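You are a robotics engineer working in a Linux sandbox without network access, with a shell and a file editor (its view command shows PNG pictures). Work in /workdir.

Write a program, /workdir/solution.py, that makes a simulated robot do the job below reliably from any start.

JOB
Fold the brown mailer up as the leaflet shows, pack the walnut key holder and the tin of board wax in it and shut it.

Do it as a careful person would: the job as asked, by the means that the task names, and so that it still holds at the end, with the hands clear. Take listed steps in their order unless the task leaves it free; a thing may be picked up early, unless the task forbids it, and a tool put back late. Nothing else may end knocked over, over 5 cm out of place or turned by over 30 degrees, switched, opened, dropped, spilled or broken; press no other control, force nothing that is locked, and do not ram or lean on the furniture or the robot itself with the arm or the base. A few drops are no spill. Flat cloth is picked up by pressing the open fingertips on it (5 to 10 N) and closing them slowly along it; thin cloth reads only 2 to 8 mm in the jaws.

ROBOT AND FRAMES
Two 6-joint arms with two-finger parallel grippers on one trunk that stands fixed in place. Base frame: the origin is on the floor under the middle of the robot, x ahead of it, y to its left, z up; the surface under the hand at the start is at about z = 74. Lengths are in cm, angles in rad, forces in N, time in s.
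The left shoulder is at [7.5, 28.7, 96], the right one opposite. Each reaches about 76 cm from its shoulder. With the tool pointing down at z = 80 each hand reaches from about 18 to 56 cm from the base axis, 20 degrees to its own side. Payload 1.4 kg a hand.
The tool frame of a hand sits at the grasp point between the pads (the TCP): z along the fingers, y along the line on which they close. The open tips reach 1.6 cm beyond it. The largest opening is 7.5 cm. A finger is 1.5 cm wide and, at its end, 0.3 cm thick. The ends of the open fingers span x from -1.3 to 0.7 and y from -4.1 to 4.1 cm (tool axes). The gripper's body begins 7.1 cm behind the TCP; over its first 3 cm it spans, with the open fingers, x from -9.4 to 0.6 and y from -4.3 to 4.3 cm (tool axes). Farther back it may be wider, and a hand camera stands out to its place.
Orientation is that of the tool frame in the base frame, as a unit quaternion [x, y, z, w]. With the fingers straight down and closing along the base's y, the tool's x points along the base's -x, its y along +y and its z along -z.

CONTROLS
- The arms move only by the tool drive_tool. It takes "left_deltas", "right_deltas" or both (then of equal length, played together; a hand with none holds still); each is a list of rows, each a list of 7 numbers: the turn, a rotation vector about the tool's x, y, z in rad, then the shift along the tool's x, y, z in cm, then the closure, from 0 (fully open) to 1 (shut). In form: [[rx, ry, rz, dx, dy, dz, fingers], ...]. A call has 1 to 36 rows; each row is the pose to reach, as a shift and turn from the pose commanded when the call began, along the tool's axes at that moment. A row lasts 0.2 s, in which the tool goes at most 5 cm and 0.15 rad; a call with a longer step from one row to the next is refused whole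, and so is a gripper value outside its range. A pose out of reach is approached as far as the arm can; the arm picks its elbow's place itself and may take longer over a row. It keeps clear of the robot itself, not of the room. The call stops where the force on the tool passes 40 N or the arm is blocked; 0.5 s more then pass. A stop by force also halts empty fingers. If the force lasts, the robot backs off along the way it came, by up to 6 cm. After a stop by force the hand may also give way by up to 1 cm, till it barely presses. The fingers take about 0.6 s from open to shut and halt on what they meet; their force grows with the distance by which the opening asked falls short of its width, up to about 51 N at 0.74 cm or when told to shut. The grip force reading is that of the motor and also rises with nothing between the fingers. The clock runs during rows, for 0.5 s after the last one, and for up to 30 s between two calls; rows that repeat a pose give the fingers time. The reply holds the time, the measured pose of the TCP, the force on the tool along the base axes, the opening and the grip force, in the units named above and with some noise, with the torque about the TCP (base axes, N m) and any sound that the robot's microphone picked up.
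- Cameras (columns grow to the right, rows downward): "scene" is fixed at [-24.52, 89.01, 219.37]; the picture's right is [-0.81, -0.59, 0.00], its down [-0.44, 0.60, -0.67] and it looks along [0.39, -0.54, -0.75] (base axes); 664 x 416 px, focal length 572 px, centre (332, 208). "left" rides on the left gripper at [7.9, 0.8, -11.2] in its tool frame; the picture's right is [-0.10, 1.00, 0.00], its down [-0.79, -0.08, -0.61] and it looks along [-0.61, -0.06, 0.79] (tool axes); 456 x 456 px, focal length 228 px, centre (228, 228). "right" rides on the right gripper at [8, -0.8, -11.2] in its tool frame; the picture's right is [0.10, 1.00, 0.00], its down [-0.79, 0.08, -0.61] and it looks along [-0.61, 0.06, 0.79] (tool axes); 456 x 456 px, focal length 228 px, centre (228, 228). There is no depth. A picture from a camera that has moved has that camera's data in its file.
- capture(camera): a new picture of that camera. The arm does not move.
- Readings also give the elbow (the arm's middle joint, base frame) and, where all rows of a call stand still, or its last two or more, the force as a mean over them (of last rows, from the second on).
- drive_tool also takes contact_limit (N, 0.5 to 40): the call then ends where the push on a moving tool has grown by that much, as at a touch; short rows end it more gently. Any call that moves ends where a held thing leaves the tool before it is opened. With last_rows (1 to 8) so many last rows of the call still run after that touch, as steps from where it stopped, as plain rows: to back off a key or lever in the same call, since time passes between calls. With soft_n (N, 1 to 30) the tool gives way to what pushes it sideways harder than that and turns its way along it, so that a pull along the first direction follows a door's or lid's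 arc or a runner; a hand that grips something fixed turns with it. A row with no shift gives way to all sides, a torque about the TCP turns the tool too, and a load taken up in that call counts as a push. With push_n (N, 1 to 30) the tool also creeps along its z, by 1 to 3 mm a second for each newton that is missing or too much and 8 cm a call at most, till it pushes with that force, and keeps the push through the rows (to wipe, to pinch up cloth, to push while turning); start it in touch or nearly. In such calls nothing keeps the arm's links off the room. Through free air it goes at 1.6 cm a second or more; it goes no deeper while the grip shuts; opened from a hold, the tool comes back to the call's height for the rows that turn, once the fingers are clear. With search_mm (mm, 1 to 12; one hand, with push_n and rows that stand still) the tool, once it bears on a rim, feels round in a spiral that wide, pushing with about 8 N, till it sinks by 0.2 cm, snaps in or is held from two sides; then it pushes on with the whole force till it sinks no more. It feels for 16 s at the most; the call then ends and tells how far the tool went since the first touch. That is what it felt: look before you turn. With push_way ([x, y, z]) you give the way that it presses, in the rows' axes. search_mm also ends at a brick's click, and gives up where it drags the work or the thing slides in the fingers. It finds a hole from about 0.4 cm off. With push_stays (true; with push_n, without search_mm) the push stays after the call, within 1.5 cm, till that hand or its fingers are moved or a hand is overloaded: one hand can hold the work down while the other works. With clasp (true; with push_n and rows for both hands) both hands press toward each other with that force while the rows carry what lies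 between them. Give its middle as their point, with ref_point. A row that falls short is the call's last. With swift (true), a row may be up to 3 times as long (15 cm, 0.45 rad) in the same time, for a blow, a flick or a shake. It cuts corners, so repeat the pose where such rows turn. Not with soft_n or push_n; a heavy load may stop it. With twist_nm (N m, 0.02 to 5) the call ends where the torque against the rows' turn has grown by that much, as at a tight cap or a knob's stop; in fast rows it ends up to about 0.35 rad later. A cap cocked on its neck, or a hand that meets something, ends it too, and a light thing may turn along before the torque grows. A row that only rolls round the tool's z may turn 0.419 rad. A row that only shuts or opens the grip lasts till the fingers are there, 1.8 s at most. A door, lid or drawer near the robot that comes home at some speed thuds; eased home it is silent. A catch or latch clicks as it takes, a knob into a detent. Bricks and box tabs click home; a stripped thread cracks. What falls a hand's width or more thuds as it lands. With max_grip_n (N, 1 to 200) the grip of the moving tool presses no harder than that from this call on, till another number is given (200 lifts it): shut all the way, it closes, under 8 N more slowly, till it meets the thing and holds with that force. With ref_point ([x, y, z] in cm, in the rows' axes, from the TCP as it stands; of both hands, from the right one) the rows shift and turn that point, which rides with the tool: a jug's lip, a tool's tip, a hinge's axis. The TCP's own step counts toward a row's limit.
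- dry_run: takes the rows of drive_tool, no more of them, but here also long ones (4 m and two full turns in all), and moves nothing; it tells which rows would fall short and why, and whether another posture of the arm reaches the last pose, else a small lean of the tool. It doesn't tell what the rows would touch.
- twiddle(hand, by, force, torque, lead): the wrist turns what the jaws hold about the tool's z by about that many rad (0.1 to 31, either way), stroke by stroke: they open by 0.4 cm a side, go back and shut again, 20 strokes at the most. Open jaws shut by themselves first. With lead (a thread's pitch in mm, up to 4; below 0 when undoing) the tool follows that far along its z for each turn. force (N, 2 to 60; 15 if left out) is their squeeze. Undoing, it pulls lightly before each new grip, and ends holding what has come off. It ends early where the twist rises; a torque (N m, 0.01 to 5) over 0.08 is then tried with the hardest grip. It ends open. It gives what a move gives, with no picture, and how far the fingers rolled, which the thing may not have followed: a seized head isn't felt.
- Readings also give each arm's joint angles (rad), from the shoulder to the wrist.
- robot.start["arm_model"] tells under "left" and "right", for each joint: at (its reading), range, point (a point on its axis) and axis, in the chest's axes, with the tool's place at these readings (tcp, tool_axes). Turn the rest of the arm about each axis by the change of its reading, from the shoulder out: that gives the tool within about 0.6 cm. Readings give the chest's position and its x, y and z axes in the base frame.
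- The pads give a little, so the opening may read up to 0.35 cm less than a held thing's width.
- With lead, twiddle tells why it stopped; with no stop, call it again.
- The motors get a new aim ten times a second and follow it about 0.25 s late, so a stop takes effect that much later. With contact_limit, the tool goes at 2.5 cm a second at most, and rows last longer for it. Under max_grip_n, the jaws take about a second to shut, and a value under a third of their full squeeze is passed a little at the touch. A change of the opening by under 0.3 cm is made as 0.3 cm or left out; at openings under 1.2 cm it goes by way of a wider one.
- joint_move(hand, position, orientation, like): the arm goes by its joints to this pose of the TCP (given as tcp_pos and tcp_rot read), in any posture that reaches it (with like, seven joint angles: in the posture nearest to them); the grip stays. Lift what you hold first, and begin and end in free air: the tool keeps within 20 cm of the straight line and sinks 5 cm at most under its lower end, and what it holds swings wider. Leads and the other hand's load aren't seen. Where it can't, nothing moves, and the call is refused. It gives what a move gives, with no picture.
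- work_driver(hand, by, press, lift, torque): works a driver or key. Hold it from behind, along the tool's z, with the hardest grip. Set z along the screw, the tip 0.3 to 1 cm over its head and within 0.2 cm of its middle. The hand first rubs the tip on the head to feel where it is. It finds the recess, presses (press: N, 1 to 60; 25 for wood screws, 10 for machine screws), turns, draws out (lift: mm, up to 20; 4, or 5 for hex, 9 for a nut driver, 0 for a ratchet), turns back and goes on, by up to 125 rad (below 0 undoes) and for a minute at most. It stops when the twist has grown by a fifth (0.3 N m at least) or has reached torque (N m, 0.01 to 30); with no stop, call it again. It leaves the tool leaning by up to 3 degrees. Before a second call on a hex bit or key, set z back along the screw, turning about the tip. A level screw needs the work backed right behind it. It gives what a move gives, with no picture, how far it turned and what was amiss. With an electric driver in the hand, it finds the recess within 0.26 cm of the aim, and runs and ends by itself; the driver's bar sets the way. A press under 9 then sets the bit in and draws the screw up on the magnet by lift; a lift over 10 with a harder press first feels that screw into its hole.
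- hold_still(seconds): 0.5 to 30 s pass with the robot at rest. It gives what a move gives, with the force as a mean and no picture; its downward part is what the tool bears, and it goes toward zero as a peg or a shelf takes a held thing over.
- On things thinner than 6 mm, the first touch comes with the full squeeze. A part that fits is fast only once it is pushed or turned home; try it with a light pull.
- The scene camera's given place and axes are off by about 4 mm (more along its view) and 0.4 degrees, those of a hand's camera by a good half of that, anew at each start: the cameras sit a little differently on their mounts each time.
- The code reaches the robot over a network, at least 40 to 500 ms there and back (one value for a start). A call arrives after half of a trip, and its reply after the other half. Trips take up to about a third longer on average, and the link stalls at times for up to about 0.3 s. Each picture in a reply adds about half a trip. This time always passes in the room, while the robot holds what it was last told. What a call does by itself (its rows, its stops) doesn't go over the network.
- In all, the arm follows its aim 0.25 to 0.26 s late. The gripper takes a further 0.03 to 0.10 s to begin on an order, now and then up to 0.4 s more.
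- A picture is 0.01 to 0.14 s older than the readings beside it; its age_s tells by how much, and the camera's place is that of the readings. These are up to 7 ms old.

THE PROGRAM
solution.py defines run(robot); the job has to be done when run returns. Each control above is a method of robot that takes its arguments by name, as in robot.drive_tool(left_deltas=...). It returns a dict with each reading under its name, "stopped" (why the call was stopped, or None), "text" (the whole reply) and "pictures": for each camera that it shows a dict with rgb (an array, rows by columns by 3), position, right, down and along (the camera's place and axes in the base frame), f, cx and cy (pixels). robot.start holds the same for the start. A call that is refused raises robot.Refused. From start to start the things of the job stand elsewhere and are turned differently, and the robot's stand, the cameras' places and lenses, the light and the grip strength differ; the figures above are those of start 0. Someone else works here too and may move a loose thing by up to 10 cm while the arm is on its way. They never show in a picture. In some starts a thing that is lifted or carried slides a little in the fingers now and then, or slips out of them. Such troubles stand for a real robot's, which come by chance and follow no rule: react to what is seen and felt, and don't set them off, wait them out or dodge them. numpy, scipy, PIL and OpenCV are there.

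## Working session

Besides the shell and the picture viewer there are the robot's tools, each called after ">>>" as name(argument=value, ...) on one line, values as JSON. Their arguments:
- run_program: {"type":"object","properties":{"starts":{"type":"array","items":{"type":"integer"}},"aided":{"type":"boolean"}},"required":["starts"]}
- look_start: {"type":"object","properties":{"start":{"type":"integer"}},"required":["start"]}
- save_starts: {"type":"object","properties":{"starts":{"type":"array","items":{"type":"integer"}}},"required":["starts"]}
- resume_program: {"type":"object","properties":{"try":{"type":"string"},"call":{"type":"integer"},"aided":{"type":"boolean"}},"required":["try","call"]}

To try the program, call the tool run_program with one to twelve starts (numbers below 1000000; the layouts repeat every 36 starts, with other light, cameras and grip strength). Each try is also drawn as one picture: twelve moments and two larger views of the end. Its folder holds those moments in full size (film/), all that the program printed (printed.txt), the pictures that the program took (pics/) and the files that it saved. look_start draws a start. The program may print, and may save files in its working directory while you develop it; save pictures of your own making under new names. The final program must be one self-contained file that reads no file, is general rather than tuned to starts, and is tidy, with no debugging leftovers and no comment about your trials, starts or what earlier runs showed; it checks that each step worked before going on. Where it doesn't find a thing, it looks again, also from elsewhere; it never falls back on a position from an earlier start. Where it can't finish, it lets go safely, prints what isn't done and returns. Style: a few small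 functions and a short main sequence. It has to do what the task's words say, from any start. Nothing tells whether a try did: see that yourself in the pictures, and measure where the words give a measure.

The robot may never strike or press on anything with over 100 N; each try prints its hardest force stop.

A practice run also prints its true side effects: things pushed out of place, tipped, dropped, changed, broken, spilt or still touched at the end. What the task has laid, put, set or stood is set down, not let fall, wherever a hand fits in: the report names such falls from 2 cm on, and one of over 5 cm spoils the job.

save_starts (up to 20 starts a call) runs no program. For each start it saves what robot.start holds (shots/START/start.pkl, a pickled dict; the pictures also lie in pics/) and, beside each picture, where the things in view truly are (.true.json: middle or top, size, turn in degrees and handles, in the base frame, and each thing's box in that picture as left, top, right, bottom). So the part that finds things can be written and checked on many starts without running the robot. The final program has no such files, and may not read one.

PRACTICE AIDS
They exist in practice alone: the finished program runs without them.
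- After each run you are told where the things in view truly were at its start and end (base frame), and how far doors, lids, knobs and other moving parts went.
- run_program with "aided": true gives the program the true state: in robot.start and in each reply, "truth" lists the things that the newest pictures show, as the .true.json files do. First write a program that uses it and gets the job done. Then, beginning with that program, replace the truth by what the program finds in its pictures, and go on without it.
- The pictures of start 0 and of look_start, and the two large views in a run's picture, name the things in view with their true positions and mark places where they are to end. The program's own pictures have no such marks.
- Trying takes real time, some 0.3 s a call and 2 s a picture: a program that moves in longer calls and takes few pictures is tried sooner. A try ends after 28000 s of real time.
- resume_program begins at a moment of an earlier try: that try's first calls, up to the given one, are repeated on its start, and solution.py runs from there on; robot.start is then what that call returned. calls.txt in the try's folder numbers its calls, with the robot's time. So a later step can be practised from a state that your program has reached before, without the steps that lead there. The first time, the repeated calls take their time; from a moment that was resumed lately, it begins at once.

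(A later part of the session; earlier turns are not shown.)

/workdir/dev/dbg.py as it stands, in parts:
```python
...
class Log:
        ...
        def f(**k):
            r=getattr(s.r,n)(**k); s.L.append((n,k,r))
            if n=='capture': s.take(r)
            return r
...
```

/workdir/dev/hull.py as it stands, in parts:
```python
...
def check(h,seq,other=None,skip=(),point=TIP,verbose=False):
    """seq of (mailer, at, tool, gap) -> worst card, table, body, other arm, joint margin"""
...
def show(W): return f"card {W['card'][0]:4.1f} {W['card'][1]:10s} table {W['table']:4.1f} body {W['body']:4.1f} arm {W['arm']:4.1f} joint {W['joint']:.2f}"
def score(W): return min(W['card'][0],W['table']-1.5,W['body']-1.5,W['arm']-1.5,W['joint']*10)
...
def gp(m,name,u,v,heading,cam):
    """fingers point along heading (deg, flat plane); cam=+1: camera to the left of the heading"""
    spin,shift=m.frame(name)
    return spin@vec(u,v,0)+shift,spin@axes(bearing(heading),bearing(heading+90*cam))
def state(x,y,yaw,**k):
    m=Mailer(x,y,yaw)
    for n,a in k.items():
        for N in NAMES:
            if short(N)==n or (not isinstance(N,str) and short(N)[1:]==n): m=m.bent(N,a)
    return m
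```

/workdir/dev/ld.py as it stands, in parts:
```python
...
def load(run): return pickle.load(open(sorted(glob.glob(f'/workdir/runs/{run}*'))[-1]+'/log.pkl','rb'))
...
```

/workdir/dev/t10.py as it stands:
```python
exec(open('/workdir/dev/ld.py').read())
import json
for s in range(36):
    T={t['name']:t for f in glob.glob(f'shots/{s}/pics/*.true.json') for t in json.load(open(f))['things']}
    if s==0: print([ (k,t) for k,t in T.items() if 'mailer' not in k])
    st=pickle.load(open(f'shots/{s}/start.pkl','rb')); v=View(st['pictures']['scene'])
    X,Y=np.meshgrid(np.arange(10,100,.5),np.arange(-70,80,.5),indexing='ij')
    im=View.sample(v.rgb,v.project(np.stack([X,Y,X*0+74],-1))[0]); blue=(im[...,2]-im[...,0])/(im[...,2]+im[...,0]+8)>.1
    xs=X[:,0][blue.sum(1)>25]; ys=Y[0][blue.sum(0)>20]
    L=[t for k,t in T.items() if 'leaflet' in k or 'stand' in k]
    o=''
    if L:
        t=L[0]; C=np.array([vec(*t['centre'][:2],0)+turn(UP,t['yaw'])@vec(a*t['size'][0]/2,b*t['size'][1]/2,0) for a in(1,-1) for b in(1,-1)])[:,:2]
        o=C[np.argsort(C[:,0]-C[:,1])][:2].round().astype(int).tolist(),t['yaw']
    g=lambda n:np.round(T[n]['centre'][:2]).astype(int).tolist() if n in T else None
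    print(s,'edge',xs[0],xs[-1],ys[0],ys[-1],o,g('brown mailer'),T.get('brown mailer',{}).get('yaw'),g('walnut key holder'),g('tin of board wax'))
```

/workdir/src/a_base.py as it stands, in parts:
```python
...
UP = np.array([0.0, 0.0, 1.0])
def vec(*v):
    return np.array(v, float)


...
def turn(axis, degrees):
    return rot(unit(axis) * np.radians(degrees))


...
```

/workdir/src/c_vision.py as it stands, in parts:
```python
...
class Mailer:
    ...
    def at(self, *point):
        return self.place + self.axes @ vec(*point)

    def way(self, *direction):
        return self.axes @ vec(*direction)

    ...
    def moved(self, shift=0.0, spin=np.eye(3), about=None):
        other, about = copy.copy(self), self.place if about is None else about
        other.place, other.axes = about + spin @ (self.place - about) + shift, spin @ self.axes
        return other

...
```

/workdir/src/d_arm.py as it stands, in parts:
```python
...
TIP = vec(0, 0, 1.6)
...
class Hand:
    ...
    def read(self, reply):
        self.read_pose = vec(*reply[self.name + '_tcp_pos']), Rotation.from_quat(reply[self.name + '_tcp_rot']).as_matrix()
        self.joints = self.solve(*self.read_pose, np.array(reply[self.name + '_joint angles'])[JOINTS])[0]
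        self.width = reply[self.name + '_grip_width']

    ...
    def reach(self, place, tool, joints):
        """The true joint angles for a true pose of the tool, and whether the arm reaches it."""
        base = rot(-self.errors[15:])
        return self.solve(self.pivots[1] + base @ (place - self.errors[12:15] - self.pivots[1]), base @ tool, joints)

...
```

```bash
cd /workdir && python3 - <<'E'
import json,glob
print({t['name'] for f in glob.glob('shots/*/pics/*.true.json') for t in json.load(open(f))['things'] if 'mailer ' not in t['name']})
E
sed -i 's/blue=(im\[...,2\]-im\[...,0\])\/(im\[...,2\]+im\[...,0\]+8)>.1/blue=(im[...,2]-im[...,0])\/(im[...,2]+im[...,0]+8)>.04/; s/    if s==0.*//' dev/t10.py; python3 dev/t10.py
```

```text
{'brown mailer', 'tin of board wax', 'walnut key holder'}
0 edge 21.5 93.5 -69.5 69.5  [41, -4] -121.0 [45, 35] [49, -35]
1 edge 27.0 97.0 -61.5 73.5  [41, 0] -66.0 [58, 36] [60, -17]
2 edge 17.0 87.5 -60.0 79.0  [41, 1] -40.0 [28, 40] [39, -28]
3 edge 22.5 93.0 -60.0 77.5 ([[73, -9], [91, -14]], -104.0) [43, 10] -34.0 [40, 40] [55, -18]
4 edge 16.5 89.0 -65.5 68.5  [40, 12] -84.0 [53, 38] [27, -23]
5 edge 12.5 83.5 -64.5 73.0  [40, 20] -85.0 [22, 41] [35, -21]
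6 edge 11.5 83.5 -55.0 79.5  [34, 23] -55.0 [36, 58] [34, -7]
7 edge 20.0 84.5 -69.5 65.0  [41, -2] -100.0 [31, 38] [42, -32]
8 edge 21.5 92.5 -68.0 68.0  [32, -5] -80.0 [34, 44] [52, -41]
9 edge 31.5 99.5 -62.5 75.0  [45, 1] -76.0 [43, 35] [42, -30]
10 edge 31.5 99.5 -64.0 74.0  [47, -4] 47.0 [47, 33] [46, -29]
11 edge 18.0 88.0 -59.0 78.5  [36, 3] -121.0 [44, 40] [38, -21]
12 edge 27.5 98.0 -59.0 72.5  [48, 14] -132.0 [36, 39] [42, -16]
13 edge 17.5 82.0 -70.0 56.0  [31, -7] -114.0 [31, 25] [27, -45]
14 edge 17.0 88.0 -70.0 68.5  [36, 5] -177.0 [30, 26] [52, -24]
15 edge 20.0 89.0 -58.0 65.5  [35, 1] -89.0 [31, 39] [41, -32]
16 edge 18.0 89.0 -70.0 69.5  [33, 2] -147.0 [34, 36] [30, -30]
17 edge 17.0 88.5 -59.0 79.5  [39, -6] -56.0 [28, 39] [31, -29]
18 edge 28.0 99.5 -51.5 79.0  [43, 18] -138.0 [43, 41] [43, -20]
19 edge 10.0 93.0 -59.5 79.5  [47, 12] -161.0 [34, 49] [37, -20]
20 edge 21.5 92.5 -63.5 76.0  [39, 7] -25.0 [55, 45] [42, -17]
21 edge 27.0 98.5 -70.0 63.5  [45, 4] 102.0 [41, 31] [48, -32]
22 edge 16.5 87.0 -70.0 69.0  [40, 1] -126.0 [27, 23] [43, -28]
23 edge 17.5 67.0 -65.0 51.5 ([[56, -29], [75, -28]], -88.0) [32, -2] -109.0 [33, 28] [46, -28]
24 edge 27.0 98.0 -70.0 63.0  [44, 2] -168.0 [42, 30] [40, -44]
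25 edge 24.0 84.0 36.0 76.5 ([[60, -15], [78, -10]], -76.0) [48, 8] 13.0 [45, 53] [54, -15]
26 edge 27.0 97.0 -58.0 79.5  [47, 16] -121.0 [59, 51] [55, -20]
27 edge 18.0 88.0 -42.5 76.0  [37, 7] 0.0 [40, 44] [39, -26]
28 edge 27.0 97.5 -59.0 78.5  [41, 14] -55.0 [54, 43] [54, -18]
29 edge 18.0 82.0 -67.0 69.0  [40, -4] 158.0 [25, 31] [28, -39]
30 edge 16.5 87.0 -64.5 74.0  [32, -1] -48.0 [30, 27] [31, -28]
31 edge 17.5 87.5 -57.5 49.5  [38, -8] -47.0 [26, 30] [38, -35]
32 edge 22.0 92.5 -58.0 64.5  [49, 22] 165.0 [46, 44] [28, -7]
33 edge 11.5 81.5 -59.5 78.0  [36, 11] -107.0 [46, 49] [24, -29]
34 edge 22.5 93.5 -70.0 62.5  [47, 6] -175.0 [50, 28] [31, -37]
35 edge 22.0 93.0 -48.5 59.5  [48, 3] -160.0 [39, 29] [33, -32]
```

```bash
cd /workdir && cat > dev/s1.py <<'E'
exec(open('/workdir/dev/ld.py').read()); exec(open('/workdir/dev/hull.py').read())
import itertools
R=[]
for yaw,u,v,hd,cam in itertools.product((-80,-65,-50),(-13,-12),(8.5,9.5),(-25,-32,-40,-48,-56),(1,-1)):
    W=check(HL,[(m,*gp(m,('back ear',-1),u,v,hd,cam),.3) for a in(45,65,90,120,145) for m in[state(42,4,yaw,front=80,back=a)]],skip=[('back ear',-1)])
    R.append((score(W),yaw,u,v,hd,cam,show(W)))
for r in sorted(R)[::-1][:14]: print('%.1f'%r[0],*r[1:])
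E
time python3 dev/s1.py
```

```text
-1.9 -50 -12 9.5 -56 -1 card -1.6 palm:Lw    table  2.6 body -0.4 arm 99.0 joint 0.37
-2.0 -50 -13 9.5 -56 -1 card -1.5 palm:Lw    table  2.6 body -0.5 arm 99.0 joint 0.33
-2.4 -50 -12 8.5 -56 -1 card -1.6 palm:Lw    table  2.1 body -0.9 arm 99.0 joint 0.37
-2.5 -65 -12 9.5 -56 -1 card -1.6 palm:Lw    table  2.6 body -1.0 arm 99.0 joint 0.10
-2.6 -65 -12 8.5 -56 -1 card -1.6 palm:Lw    table  2.1 body -1.1 arm 99.0 joint 0.08
-2.6 -50 -13 8.5 -56 -1 card -1.6 palm:Lw    table  2.1 body -1.1 arm 99.0 joint 0.33
-2.8 -65 -13 9.5 -56 -1 card -1.5 palm:Lw    table  2.6 body -1.3 arm 99.0 joint 0.05
-3.0 -65 -13 8.5 -56 -1 card -1.6 palm:Lw    table  2.1 body -1.5 arm 99.0 joint 0.03
-3.6 -50 -13 9.5 -48 -1 card -0.7 palm:Lw    table  2.2 body -2.1 arm 99.0 joint 0.04
-3.6 -50 -12 9.5 -48 -1 card -1.3 palm:Lw    table  2.2 body -2.1 arm 99.0 joint 0.09
-4.3 -50 -12 8.5 -48 -1 card -1.6 palm:Lw    table  1.6 body -2.8 arm 99.0 joint 0.05
-4.3 -80 -12 8.5 -40 1 card -1.2 fing:Li    table -2.8 body  6.1 arm 99.0 joint 0.03
-4.3 -80 -13 8.5 -40 1 card -1.2 fing:Li    table -2.8 body  6.0 arm 99.0 joint 0.01
-4.7 -80 -12 9.5 -32 1 card -1.2 palm:Li    table -3.2 body  7.1 arm 99.0 joint 0.09
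real	0m3.866s
user	0m3.816s
sys	0m0.252s
```

```bash
cd /workdir && cat > dev/s1.py <<'E'
exec(open('/workdir/dev/ld.py').read()); exec(open('/workdir/dev/hull.py').read())
import itertools
R=[]
def tip(m,b): return m.moved(spin=turn(m.way(1,0,0),b),about=m.at(0,-5.9,0))
for x,y,yaw,b,(u,v),hd in itertools.product((42,47),(-2,6),(-90,-75,-60,-45),(0,15,25),((-12.5,9.3),),(-12,-20,-28,-36)):
    W=check(HL,[(m,*gp(m,('back ear',-1),u,v,hd,-1),.3) for a,bb in((0,35),(20,b+5),(55,b),(90,b),(120,b),(145,b)) for m in[tip(state(x,y,yaw,front=80,back=a),bb)]],skip=[('back ear',-1)])
    R.append((min(score(W),W['card'][0]+1),x,y,yaw,b,u,v,hd,show(W)))
for r in sorted(R)[::-1][:24]: print('%.1f'%r[0],*r[1:])
E
time python3 dev/s1.py
```

```text
-3.9 47 -2 -45 0 -12.5 9.3 -36 card  0.0 fing:Lw    table -0.6 body -2.4 arm 99.0 joint 0.05
-10.0 47 6 -45 25 -12.5 9.3 -12 card -0.7 palm:Li    table -0.1 body  4.6 arm 99.0 joint -1.00
-10.0 47 6 -45 25 -12.5 9.3 -20 card -0.1 palm:Li    table  1.9 body  2.9 arm 99.0 joint -1.00
-10.0 47 6 -45 25 -12.5 9.3 -28 card  0.0 fing:Lw    table  2.1 body  5.7 arm 99.0 joint -1.00
-10.0 47 6 -45 25 -12.5 9.3 -36 card  0.0 fing:Lw    table  2.3 body  8.4 arm 99.0 joint -1.00
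-10.0 47 6 -45 15 -12.5 9.3 -12 card -0.7 palm:Li    table -2.1 body  5.1 arm 99.0 joint -1.00
-10.0 47 6 -45 15 -12.5 9.3 -20 card -0.1 palm:Li    table -0.0 body  3.3 arm 99.0 joint -1.00
-10.0 47 6 -45 15 -12.5 9.3 -28 card  0.0 fing:Lw    table  1.5 body  6.3 arm 99.0 joint -1.00
-10.0 47 6 -45 15 -12.5 9.3 -36 card  0.0 fing:Lw    table  1.9 body  1.5 arm 99.0 joint -1.00
-10.0 47 6 -45 0 -12.5 9.3 -12 card -0.7 palm:Li    table -5.0 body  6.7 arm 99.0 joint -1.00
-10.0 47 6 -45 0 -12.5 9.3 -20 card -0.1 palm:Li    table -3.3 body  4.3 arm 99.0 joint -1.00
-10.0 47 6 -45 0 -12.5 9.3 -28 card  0.0 fing:Lw    table -1.5 body  7.4 arm 99.0 joint -1.00
-10.0 47 6 -45 0 -12.5 9.3 -36 card  0.0 fing:Lw    table -0.6 body  3.2 arm 99.0 joint -1.00
-10.0 47 6 -60 25 -12.5 9.3 -12 card -0.7 palm:Li    table -0.1 body  5.2 arm 99.0 joint -1.00
-10.0 47 6 -60 25 -12.5 9.3 -20 card -0.1 palm:Li    table  1.9 body  7.1 arm 99.0 joint -1.00
-10.0 47 6 -60 25 -12.5 9.3 -28 card  0.0 fing:Lw    table  2.1 body  9.2 arm 99.0 joint -1.00
-10.0 47 6 -60 25 -12.5 9.3 -36 card  0.0 fing:Lw    table  2.3 body 11.3 arm 99.0 joint -1.00
-10.0 47 6 -60 15 -12.5 9.3 -12 card -0.7 palm:Li    table -2.1 body  7.1 arm 99.0 joint -1.00
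-10.0 47 6 -60 15 -12.5 9.3 -20 card -0.1 palm:Li    table -0.0 body  9.2 arm 99.0 joint -1.00
-10.0 47 6 -60 15 -12.5 9.3 -28 card  0.0 fing:Lw    table  1.5 body  2.0 arm 99.0 joint -1.00
-10.0 47 6 -60 15 -12.5 9.3 -36 card  0.0 fing:Lw    table  1.9 body  3.3 arm 99.0 joint -1.00
-10.0 47 6 -60 0 -12.5 9.3 -12 card -0.7 palm:Li    table -5.0 body  9.7 arm 99.0 joint -1.00
-10.0 47 6 -60 0 -12.5 9.3 -20 card -0.1 palm:Li    table -3.3 body  4.2 arm 99.0 joint -1.00
-10.0 47 6 -60 0 -12.5 9.3 -28 card  0.0 fing:Lw    table -1.5 body  5.3 arm 99.0 joint -1.00
real	0m7.274s
user	0m7.086s
sys	0m0.302s
```

```bash
cd /workdir && cat > dev/s2.py <<'E'
exec(open('/workdir/dev/ld.py').read()); exec(open('/workdir/dev/hull.py').read())
def tip(m,b): return m.moved(spin=turn(m.way(1,0,0),b),about=m.at(0,-5.9,0))
for x,y,yaw,b,hd in ((44,0,-90,22,-22),(44,0,-70,22,-22),(44,-8,-80,22,-22)):
    print(x,y,yaw)
    for a,bb in((0,0),(0,20),(20,b),(55,b),(90,b),(120,b),(145,b)):
        m=tip(state(x,y,yaw,front=80,back=a),bb).moved(UP*(8-bb*.3 if a==0 else 0)); at,R=gp(m,('back ear',-1),-12.5,9.3,hd,-1)
        print(a,[ (q.round(2).tolist(),ok) for r in(0,) for q,ok in [HL.reach(at-R@TIP,R,vec(.5,.8,1.2,.8,1.57,r))]])
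E
time python3 dev/s2.py
```

```text
44 0 -90
0 [([0.04, 1.82, 0.11, 2.56, 0.31, -1.37], False)]
0 [([0.04, 1.65, 0.34, 2.25, 0.33, -1.44], False)]
20 [([0.04, 1.77, -0.05, 2.17, 0.35, -1.46], False)]
55 [([0.05, 1.01, 1.24, 1.01, 0.38, -1.44], True)]
90 [([0.06, 0.65, 2.04, -0.04, 0.41, -1.43], True)]
120 [([0.07, 0.74, 2.41, -1.0, 0.44, -1.47], True)]
145 [([0.08, 1.11, 2.43, -1.76, 0.46, -1.53], False)]
44 0 -70
0 [([-0.06, 1.29, 1.57, -1.28, -0.1, 1.58], False)]
0 [([-0.05, 1.29, 1.03, 1.31, 0.15, -0.81], True)]
20 [([-0.03, 0.95, 1.57, 0.54, 0.25, -0.6], True)]
55 [([0.03, 0.58, 2.14, -0.2, 0.47, -0.64], True)]
90 [([0.14, 0.48, 2.58, -0.93, 0.72, -0.84], True)]
120 [([0.26, 0.82, 2.76, -1.71, 0.94, -1.11], False)]
145 [([0.34, 1.28, 2.67, -2.27, 1.06, -1.4], False)]
44 -8 -80
0 [([0.14, 1.61, 0.5, 1.93, 0.05, -0.89], False)]
0 [([0.14, 1.71, 0.14, 1.62, 0.13, -0.64], False)]
20 [([0.16, 1.14, 1.18, 0.66, 0.26, -0.52], True)]
55 [([0.22, 0.74, 1.84, -0.09, 0.47, -0.61], True)]
90 [([0.32, 0.6, 2.31, -0.78, 0.72, -0.84], True)]
120 [([0.41, 0.8, 2.53, -1.45, 0.91, -1.12], True)]
145 [([0.47, 1.16, 2.48, -1.96, 1.02, -1.4], False)]
real	0m0.548s
user	0m0.711s
sys	0m0.032s
```

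```bash
cd /workdir && cat > dev/s1.py <<'E'
exec(open('/workdir/dev/ld.py').read()); exec(open('/workdir/dev/hull.py').read())
import itertools
def tip(m,b): return m.moved(spin=turn(m.way(1,0,0),b),about=m.at(0,-5.9,0))
for hd,u,v in ((-36,-12.7,9.3),(-42,-13.2,9.3)):
  for a,b in ((55,0),(55,8),(130,8),(145,8),(145,14)):
    print('heading',hd,'angle',a,'beta',b,end=' ')
    m=tip(state(44,0,-90,front=80,back=a),b); print(show(check(HL,[(m,*gp(m,('back ear',-1),u,v,hd,-1),.3)],skip=[('back ear',-1),('wing',-1)]))[:32])
    for x,y in ((40,0),(40,8),(46,0),(46,8),(46,16)):
        o=[]
        for yaw in range(-120,-20,10):
            m=tip(state(x,y,yaw,front=80,back=a),b); W=check(HL,[(m,*gp(m,('back ear',-1),u,v,hd,-1),.3)])
            o.append('    -    ' if W['joint']<0 else '%4.1f/%4.1f'%(W['joint'],W['body']))
        print('  ',x,'%2d'%y,' '.join(o))
E
time python3 dev/s1.py
```

```text
heading -36 angle 55 beta 0 card  0.6 palm:Lw    table  0.5 
   40  0     -         -         -         -      0.4/19.5  0.5/20.9  0.5/15.8  0.6/10.9  0.4/ 6.4  0.2/ 2.5
   40  8     -         -         -         -      0.1/18.2  0.5/20.9  0.5/15.8  0.5/10.9  0.5/ 6.4  0.2/ 2.7
   46  0     -         -         -         -         -      0.5/20.0  0.5/21.7  0.6/16.8  0.7/12.2  0.4/ 7.0
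   46  8     -         -         -         -         -      0.3/18.3  0.5/21.5  0.5/16.8  0.5/12.2  0.5/ 8.1
   46 16     -         -         -         -         -         -      0.3/18.8  0.5/16.8  0.5/12.2  0.5/ 8.1
heading -36 angle 55 beta 8 card  0.6 palm:Lw    table  2.5 
   40  0     -         -         -      0.2/18.5  0.5/21.9  0.5/20.3  0.6/15.2  0.6/10.2  0.3/ 5.7  0.1/ 1.6
   40  8     -         -         -         -      0.3/20.8  0.5/20.3  0.5/15.2  0.5/10.2  0.4/ 5.7  0.2/ 1.6
   46  0     -         -         -         -      0.4/18.7  0.5/22.1  0.6/21.2  0.7/16.2  0.6/11.6  0.4/ 7.5
   46  8     -         -         -         -      0.0/17.0  0.5/21.0  0.5/21.2  0.6/16.2  0.6/11.6  0.4/ 7.5
   46 16     -         -         -         -         -      0.1/18.4  0.5/21.2  0.5/16.2  0.5/11.6  0.6/ 7.6
heading -36 angle 130 beta 8 card  0.6 palm:Lw    table  2.5 
   40  0     -      0.1/17.4  0.4/11.4  0.4/ 6.2  0.1/ 2.0     -         -         -      0.2/-2.7  0.4/-2.7
   40  8     -         -      0.0/14.0  0.4/ 7.9  0.3/ 2.9     -         -         -         -      0.1/-2.7
   46  0     -      0.1/21.6  0.4/17.2  0.6/11.9  0.4/ 7.4  0.2/ 3.7  0.1/ 1.0  0.1/-0.2  0.2/-0.3  0.5/ 0.6
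   46  8     -         -      0.1/19.2  0.4/13.2  0.5/ 8.0  0.2/ 3.7     -         -         -      0.2/-0.2
   46 16     -         -         -         -      0.3/10.0  0.4/ 5.1  0.1/ 1.3     -         -         -    
heading -36 angle 145 beta 8 card  0.4 fing:Lfe   table  1.6 
   40  0     -      0.2/12.1  0.2/ 6.5     -         -         -         -         -      0.0/-5.2  0.3/-6.3
   40  8     -         -      0.1/ 8.3  0.1/ 2.3     -         -         -         -         -      0.1/-6.3
   46  0     -      0.2/17.5  0.4/12.6  0.1/ 7.7     -         -         -         -         -      0.4/-3.7
   46  8     -         -      0.1/13.9  0.3/ 8.2     -         -         -         -         -         -    
   46 16     -         -         -      0.0/10.4  0.3/ 4.6     -         -         -         -         -    
heading -36 angle 145 beta 14 card  0.4 fing:Lfe   table  1.9 
   40  0     -      0.3/10.5  0.0/ 5.2     -         -         -         -         -         -      0.2/-6.8
   40  8     -         -      0.1/ 6.5     -         -         -         -         -         -      0.1/-6.8
   46  0     -      0.2/16.2  0.3/11.2     -         -         -         -         -         -      0.3/-4.5
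   46  8     -         -      0.2/12.2  0.1/ 6.8     -         -         -         -         -         -    
   46 16     -         -         -      0.1/ 8.5  0.1/ 3.1     -         -         -         -         -    
heading -42 angle 55 beta 0 card  0.1 palm:Lw    table  1.8 
   40  0     -         -         -         -      0.3/19.1  0.5/21.6  0.5/16.3  0.6/11.2  0.5/ 6.4  0.3/ 2.2
   40  8     -         -         -         -      0.0/18.0  0.4/20.9  0.6/16.3  0.5/11.2  0.6/ 6.4  0.3/ 2.2
   46  0     -         -         -         -         -      0.5/19.4  0.5/22.3  0.6/17.1  0.7/12.4  0.5/ 8.0
   46  8     -         -         -         -         -      0.2/17.9  0.6/21.1  0.5/17.1  0.6/12.4  0.6/ 8.0
   46 16     -         -         -         -         -         -      0.3/18.7  0.6/17.1  0.6/12.4  0.6/ 8.0
heading -42 angle 55 beta 8 card  0.1 palm:Lw    table  4.0 
   40  0     -         -         -      0.1/18.2  0.5/21.6  0.6/20.9  0.6/15.7  0.7/10.6  0.4/ 5.9  0.2/ 1.6
   40  8     -         -         -         -      0.3/20.8  0.6/20.9  0.6/15.7  0.6/10.6  0.5/ 5.9  0.2/ 1.6
   46  0     -         -         -         -      0.2/18.1  0.6/21.7  0.6/21.7  0.7/16.6  0.7/11.9  0.5/ 7.6
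   46  8     -         -         -         -         -      0.4/20.7  0.6/21.7  0.6/16.6  0.7/11.9  0.5/ 7.6
   46 16     -         -         -         -         -      0.1/18.4  0.5/21.4  0.6/16.6  0.6/11.9  0.6/ 7.6
heading -42 angle 130 beta 8 card  0.1 palm:Lw    table  3.6 
   40  0     -      0.2/15.9  0.5/10.5  0.4/ 5.9  0.2/ 2.3  0.0/ 0.3  0.0/ 0.1  0.2/-0.9  0.3/-1.9  0.5/-1.9
   40  8     -         -      0.1/12.5  0.4/ 7.2  0.2/ 2.9     -         -         -      0.0/-1.9  0.2/-1.9
   46  0     -      0.2/20.6  0.5/16.2  0.7/11.4  0.4/ 7.3  0.3/ 4.0  0.2/ 1.9  0.3/ 1.1  0.4/ 1.4  0.6/ 1.6
   46  8     -         -      0.2/17.8  0.4/12.4  0.5/ 7.7  0.3/ 4.0  0.1/ 1.4  0.0/ 0.4  0.1/ 0.5  0.3/ 1.4
   46 16     -         -         -      0.1/14.5  0.4/ 9.3  0.3/ 5.0  0.1/ 1.8     -         -         -    
heading -42 angle 145 beta 8 card  0.1 palm:Lw    table  1.9 
   40  0  0.0/16.4  0.3/10.4  0.1/ 5.3     -         -         -         -         -      0.4/-5.1  0.3/-5.9
   40  8     -         -      0.2/ 6.4  0.0/ 1.1     -         -         -         -         -      0.3/-5.9
   46  0     -      0.3/16.4  0.4/11.3  0.1/ 6.7     -         -         -         -      0.2/-3.5  0.4/-1.8
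   46  8     -         -      0.2/12.2  0.3/ 7.0     -         -         -         -         -      0.2/-3.0
   46 16     -         -         -      0.1/ 8.6  0.2/ 3.5     -         -         -         -         -    
heading -42 angle 145 beta 14 card  0.1 palm:Lw    table  2.1 
   40  0  0.1/14.6  0.3/ 8.8     -         -         -         -         -         -      0.3/-5.8  0.2/-6.4
   40  8     -         -      0.2/ 4.6     -         -         -         -         -         -      0.3/-6.4
   46  0  0.0/19.1  0.3/14.9  0.2/ 9.9     -         -         -         -         -      0.1/-4.6  0.3/-2.7
   46  8     -         -      0.3/10.5  0.0/ 5.6     -         -         -         -         -      0.2/-3.9
   46 16     -         -         -      0.2/ 6.8     -         -         -         -         -         -    
real	0m4.180s
user	0m4.125s
sys	0m0.184s
```

```bash
cd /workdir && head -4 runs/041_start9/calls.txt; python3 - <<'E'
import pickle
L=pickle.load(open('runs/041_start9/log.pkl','rb')); print(len(L),[x[0] for x in L[:5]])
r=[x for x in L if x[0]=='drive_tool'][20][2]; print(r['text']); print(r.keys())
print([t for t in L[-1][2]['truth'] if 'front wall' in t['name'] or t['name']=='brown mailer'])
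E
```

```text
1 2.0 s drive_tool
2 2.2 s capture
3 2.4 s capture
4 5.5 s drive_tool
84 ['start', 'drive_tool', 'capture', 'capture', 'drive_tool']
t: 55.0
left_tcp_pos: [36.22, 3.52, 80.96]
left_tcp_rot: [0.422, 0.789, -0.446, -0.018]
left_wrist_force: [0.6, -0.7, -0.7]
left_mean force: [0.5, -0.54, -1.87]
left_ft_torque: [-0.01, 0.01, 0.02]
left_grip_width: 7.51
left_grip_force: 0.1
left_joint angles: [0.426, 0.908, 0.0, 1.421, 0.955, 0.653, -0.628]
left_elbow: [26.79, 20.6, 112.29]
right_tcp_pos: [45.4, -16.85, 87.46]
right_tcp_rot: [-0.133, 0.974, 0.181, -0.017]
right_wrist_force: [-1.7, -0.4, -0.4]
right_mean force: [-1.99, -0.1, -0.22]
right_ft_torque: [0.0, -0.02, -0.01]
right_grip_width: 7.51
right_grip_force: 0.1
right_joint angles: [0.187, 0.803, 0.0, 1.164, 1.192, 1.206, -0.087]
right_elbow: [26.6, -26.1, 114.4]
left joints allow a turn about the tool's z of: [1.396, -2.793]
chest position: [-0.0, 0.0, 96.01]
chest axes: [[1.0, 0.0, 0.0], [0.0, 1.0, 0.0], [0.0, 0.0, 1.0]]
dict_keys(['stopped', 'text', 't', 'left_tcp_pos', 'left_tcp_rot', 'left_wrist_force', 'left_mean force', 'left_ft_torque', 'left_grip_width', 'left_grip_force', 'left_joint angles', 'left_elbow', 'right_tcp_pos', 'right_tcp_rot', 'right_wrist_force', 'right_mean force', 'right_ft_torque', 'right_grip_width', 'right_grip_force', 'right_joint angles', 'right_elbow', "left joints allow a turn about the tool's z of", 'chest position', 'chest axes', 'truth', 'pictures'])
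[{'name': 'brown mailer', 'centre': [48.4, 2.1, 74.2], 'size': [19.6, 11.8, 0.3], 'yaw': -66.0, 'tilt': 0, 'foot_top_z': [74.0, 74.3]}, {'name': 'brown mailer front wall', 'centre': [42.5, -0.6, 77.2], 'moves': 'turns', 'axis': [-0.41, 0.91, 0.0], 'pivot': [43.0, -0.4, 74.2], 'now': 79.5, 'shut_open': [90.0, 0.0]}]
```

```bash
cd /workdir && cat > dev/s1.py <<'E'
exec(open('/workdir/dev/ld.py').read()); exec(open('/workdir/dev/hull.py').read())
for hd in (58,50,42):
  for a in (50,160):
    print('heading',hd,'angle',a,end=' ')
    m=state(44,0,-90,front=a); print(show(check(HL,[(m,*gp(m,'front',-3,-9.9,hd,1),.3)],skip=['front']))[:32])
    for x,y in ((40,0),(40,6),(46,0),(46,6)):
        o=[]
        for yaw in range(-100,-30,10):
            m=state(x,y,yaw,front=a); W=check(HL,[(m,*gp(m,'front',-3,-9.9,hd,1),.3)])
            o.append('    -    ' if W['joint']<0 else '%4.1f/%4.1f'%(W['joint'],W['body']))
        print('  ',x,'%2d'%y,' '.join(o))
E
time python3 dev/s1.py
```

```text
heading 58 angle 50 card  2.7 tip:floor  table  4.9 
   40  0  0.3/ 2.8  0.4/ 2.0  0.5/ 1.2  0.6/ 0.9  0.8/ 0.9  0.8/ 1.2  0.7/ 1.1
   40  6  0.2/ 2.8  0.2/ 2.0  0.3/ 1.2  0.4/ 0.9  0.6/ 0.9  0.8/ 1.2  0.7/ 1.1
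   46  0  0.5/ 6.4  0.5/ 5.5  0.6/ 5.3  0.8/ 5.3  0.9/ 5.3  0.8/ 6.0  0.8/ 7.1
   46  6  0.4/ 6.3  0.4/ 5.2  0.4/ 4.9  0.5/ 5.1  0.7/ 5.3  0.9/ 6.0  0.8/ 7.1
heading 58 angle 160 card -0.2 palm:back  table -0.1 
   40  0     -         -         -         -      0.3/16.3  0.3/14.2  0.3/11.6
   40  6     -         -         -         -      0.2/16.3  0.3/14.2  0.3/11.6
   46  0     -         -         -         -         -      0.3/16.9  0.3/17.5
   46  6     -         -         -         -         -      0.3/16.4  0.3/17.5
heading 50 angle 50 card  2.7 tip:floor  table  4.6 
   40  0  0.3/ 2.9  0.3/ 2.0  0.4/ 0.7  0.5/ 0.1  0.7/-0.1  0.8/ 0.0  0.7/ 0.5
   40  6  0.1/ 2.9  0.1/ 2.0  0.2/ 0.7  0.3/ 0.1  0.4/-0.1  0.6/ 0.0  0.7/ 0.5
   46  0  0.5/ 6.1  0.5/ 4.6  0.5/ 3.9  0.6/ 3.9  0.8/ 4.3  0.9/ 4.7  0.8/ 5.6
   46  6  0.4/ 6.2  0.3/ 4.4  0.3/ 3.6  0.4/ 3.5  0.6/ 3.9  0.7/ 4.7  0.8/ 5.6
heading 50 angle 160 card -0.7 cam:Li     table -0.4 
   40  0     -         -         -      0.2/15.0  0.2/15.2  0.3/12.4  0.4/10.0
   40  6     -         -         -         -      0.3/15.2  0.2/12.4  0.3/10.0
   46  0     -         -         -         -      0.2/15.8  0.3/18.3  0.4/15.8
   46  6     -         -         -         -      0.2/15.0  0.2/18.3  0.3/15.8
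heading 42 angle 50 card  1.8 cam:Lfe    table  2.9 
   40  0  0.3/ 2.1  0.2/ 1.2  0.3/ 0.4  0.4/-0.7  0.5/-1.1  0.7/-1.2  0.7/-1.0
   40  6  0.2/ 2.6  0.1/ 1.4  0.1/ 0.4  0.2/-0.7  0.3/-1.1  0.5/-1.2  0.7/-1.0
   46  0  0.5/ 6.0  0.4/ 3.7  0.4/ 2.5  0.5/ 2.1  0.7/ 2.3  0.8/ 2.9  0.8/ 4.0
   46  6  0.4/ 6.4  0.3/ 3.7  0.3/ 2.2  0.3/ 1.8  0.4/ 1.9  0.6/ 2.5  0.8/ 3.5
heading 42 angle 160 card -1.5 cam:Li     table -1.2 
   40  0     -         -         -      0.2/16.3  0.2/13.5  0.4/10.9  0.2/ 8.7
   40  6     -         -         -      0.3/16.3  0.2/13.5  0.2/10.9  0.4/ 8.7
   46  0     -         -         -      0.2/13.9  0.2/18.3  0.3/16.6  0.5/14.4
   46  6     -         -         -         -      0.2/17.8  0.2/16.6  0.4/14.4
real	0m1.989s
user	0m1.909s
sys	0m0.194s
```

```bash
cd /workdir && cat > dev/s1.py <<'E'
exec(open('/workdir/dev/ld.py').read()); exec(open('/workdir/dev/hull.py').read())
def row(h,f,skip,yaws,xy=((42,0),(47,0),(42,6))):
    print(show(check(h,f(44,0,-90),skip=skip))[:32])
    for x,y in xy:
        o=[]
        for yaw in yaws:
            W=check(h,f(x,y,yaw)); o.append('    -    ' if W['joint']<0 else '%4.1f/%4.1f'%(W['joint'],W['body']))
        print('  ',x,'%2d'%y,' '.join(o))
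Y=range(-120,-50,10); print(list(Y))
for hd,cam in ((90,-1),(75,-1),(105,-1),(60,1),(90,1)):
    print('front ear',hd,cam,end=' ')
    row(HL,lambda x,y,yaw:[(m,*gp(m,('front ear',-1),-12.7,-9.3,hd,cam),.3) for a in(0,30,60,90,120,150) for m in[state(x,y,yaw,front=85,back=65,Lfe=a,Lbe=85)]],[('front ear',-1)],Y)
for b in (65,80):
  for hd,cam in ((-38,-1),(-45,1)):
    print('back ear',b,hd,cam,end=' ')
    row(HL,lambda x,y,yaw:[(m,*gp(m,('back ear',-1),-12.8,9.3,hd,cam),.3) for a in(0,30,60,90,120,150) for m in[state(x,y,yaw,front=85,back=b,Lbe=a)]],[('back ear',-1),('wing',-1)],Y)
E
time python3 dev/s1.py
```

```text
[-120, -110, -100, -90, -80, -70, -60]
front ear 90 -1 card  0.2 tip:front  table  7.5 
   42  0  0.7/17.0  0.5/14.9  0.3/13.0  0.1/11.4     -         -         -    
   47  0  0.5/18.7  0.6/19.8  0.3/17.9  0.1/16.3     -         -         -    
   42  6  0.8/17.0  0.7/14.9  0.5/13.0  0.2/11.4     -         -         -    
front ear 75 -1 card  0.5 tip:front  table  6.2 
   42  0  0.1/15.9  0.2/17.3  0.3/16.2  0.2/12.3     -         -         -    
   47  0     -         -         -      0.0/14.3     -         -         -    
   42  6  0.3/17.4  0.4/17.3  0.4/16.2  0.4/12.3  0.1/ 8.8     -         -    
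front ear 105 -1 card -0.0 tip:front  table  7.2 
   42  0  0.6/13.8  0.4/11.7  0.2/10.0     -         -         -         -    
   47  0  0.6/18.8  0.4/16.7  0.2/15.0     -         -         -         -    
   42  6  0.8/13.8  0.5/11.7  0.3/10.0  0.1/ 8.2     -         -         -    
front ear 60 1 card -2.1 cam:Lw     table  6.7 
   42  0     -         -         -         -         -         -         -    
   47  0     -         -         -         -         -         -         -    
   42  6     -         -         -         -         -         -         -    
front ear 90 1 card -0.5 tip:front  table  7.5 
   42  0     -         -         -         -         -         -         -    
   47  0     -         -         -         -         -         -         -    
   42  6     -         -         -         -         -         -         -    
back ear 65 -38 -1 card -1.0 palm:lid   table  1.5 
   42  0     -         -         -         -         -         -         -    
   47  0     -         -         -         -         -         -         -    
   42  6     -         -         -         -         -         -         -    
back ear 65 -45 1 card -0.3 cam:tuck   table  0.1 
   42  0     -         -         -         -         -         -         -    
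   47  0     -         -         -         -         -         -         -    
   42  6     -         -         -         -         -         -         -    
back ear 80 -38 -1 card -1.0 palm:lid   table  2.1 
   42  0     -         -      0.2/13.8     -         -         -         -    
   47  0     -         -         -         -         -         -         -    
   42  6     -         -      0.1/13.8  0.3/11.7  0.1/10.0     -         -    
back ear 80 -45 1 card -1.2 fing:front table  0.8 
   42  0     -         -         -         -         -         -         -    
   47  0     -         -         -         -         -         -         -    
   42  6     -         -         -         -         -         -         -    
real	0m6.746s
user	0m6.711s
sys	0m0.236s
```

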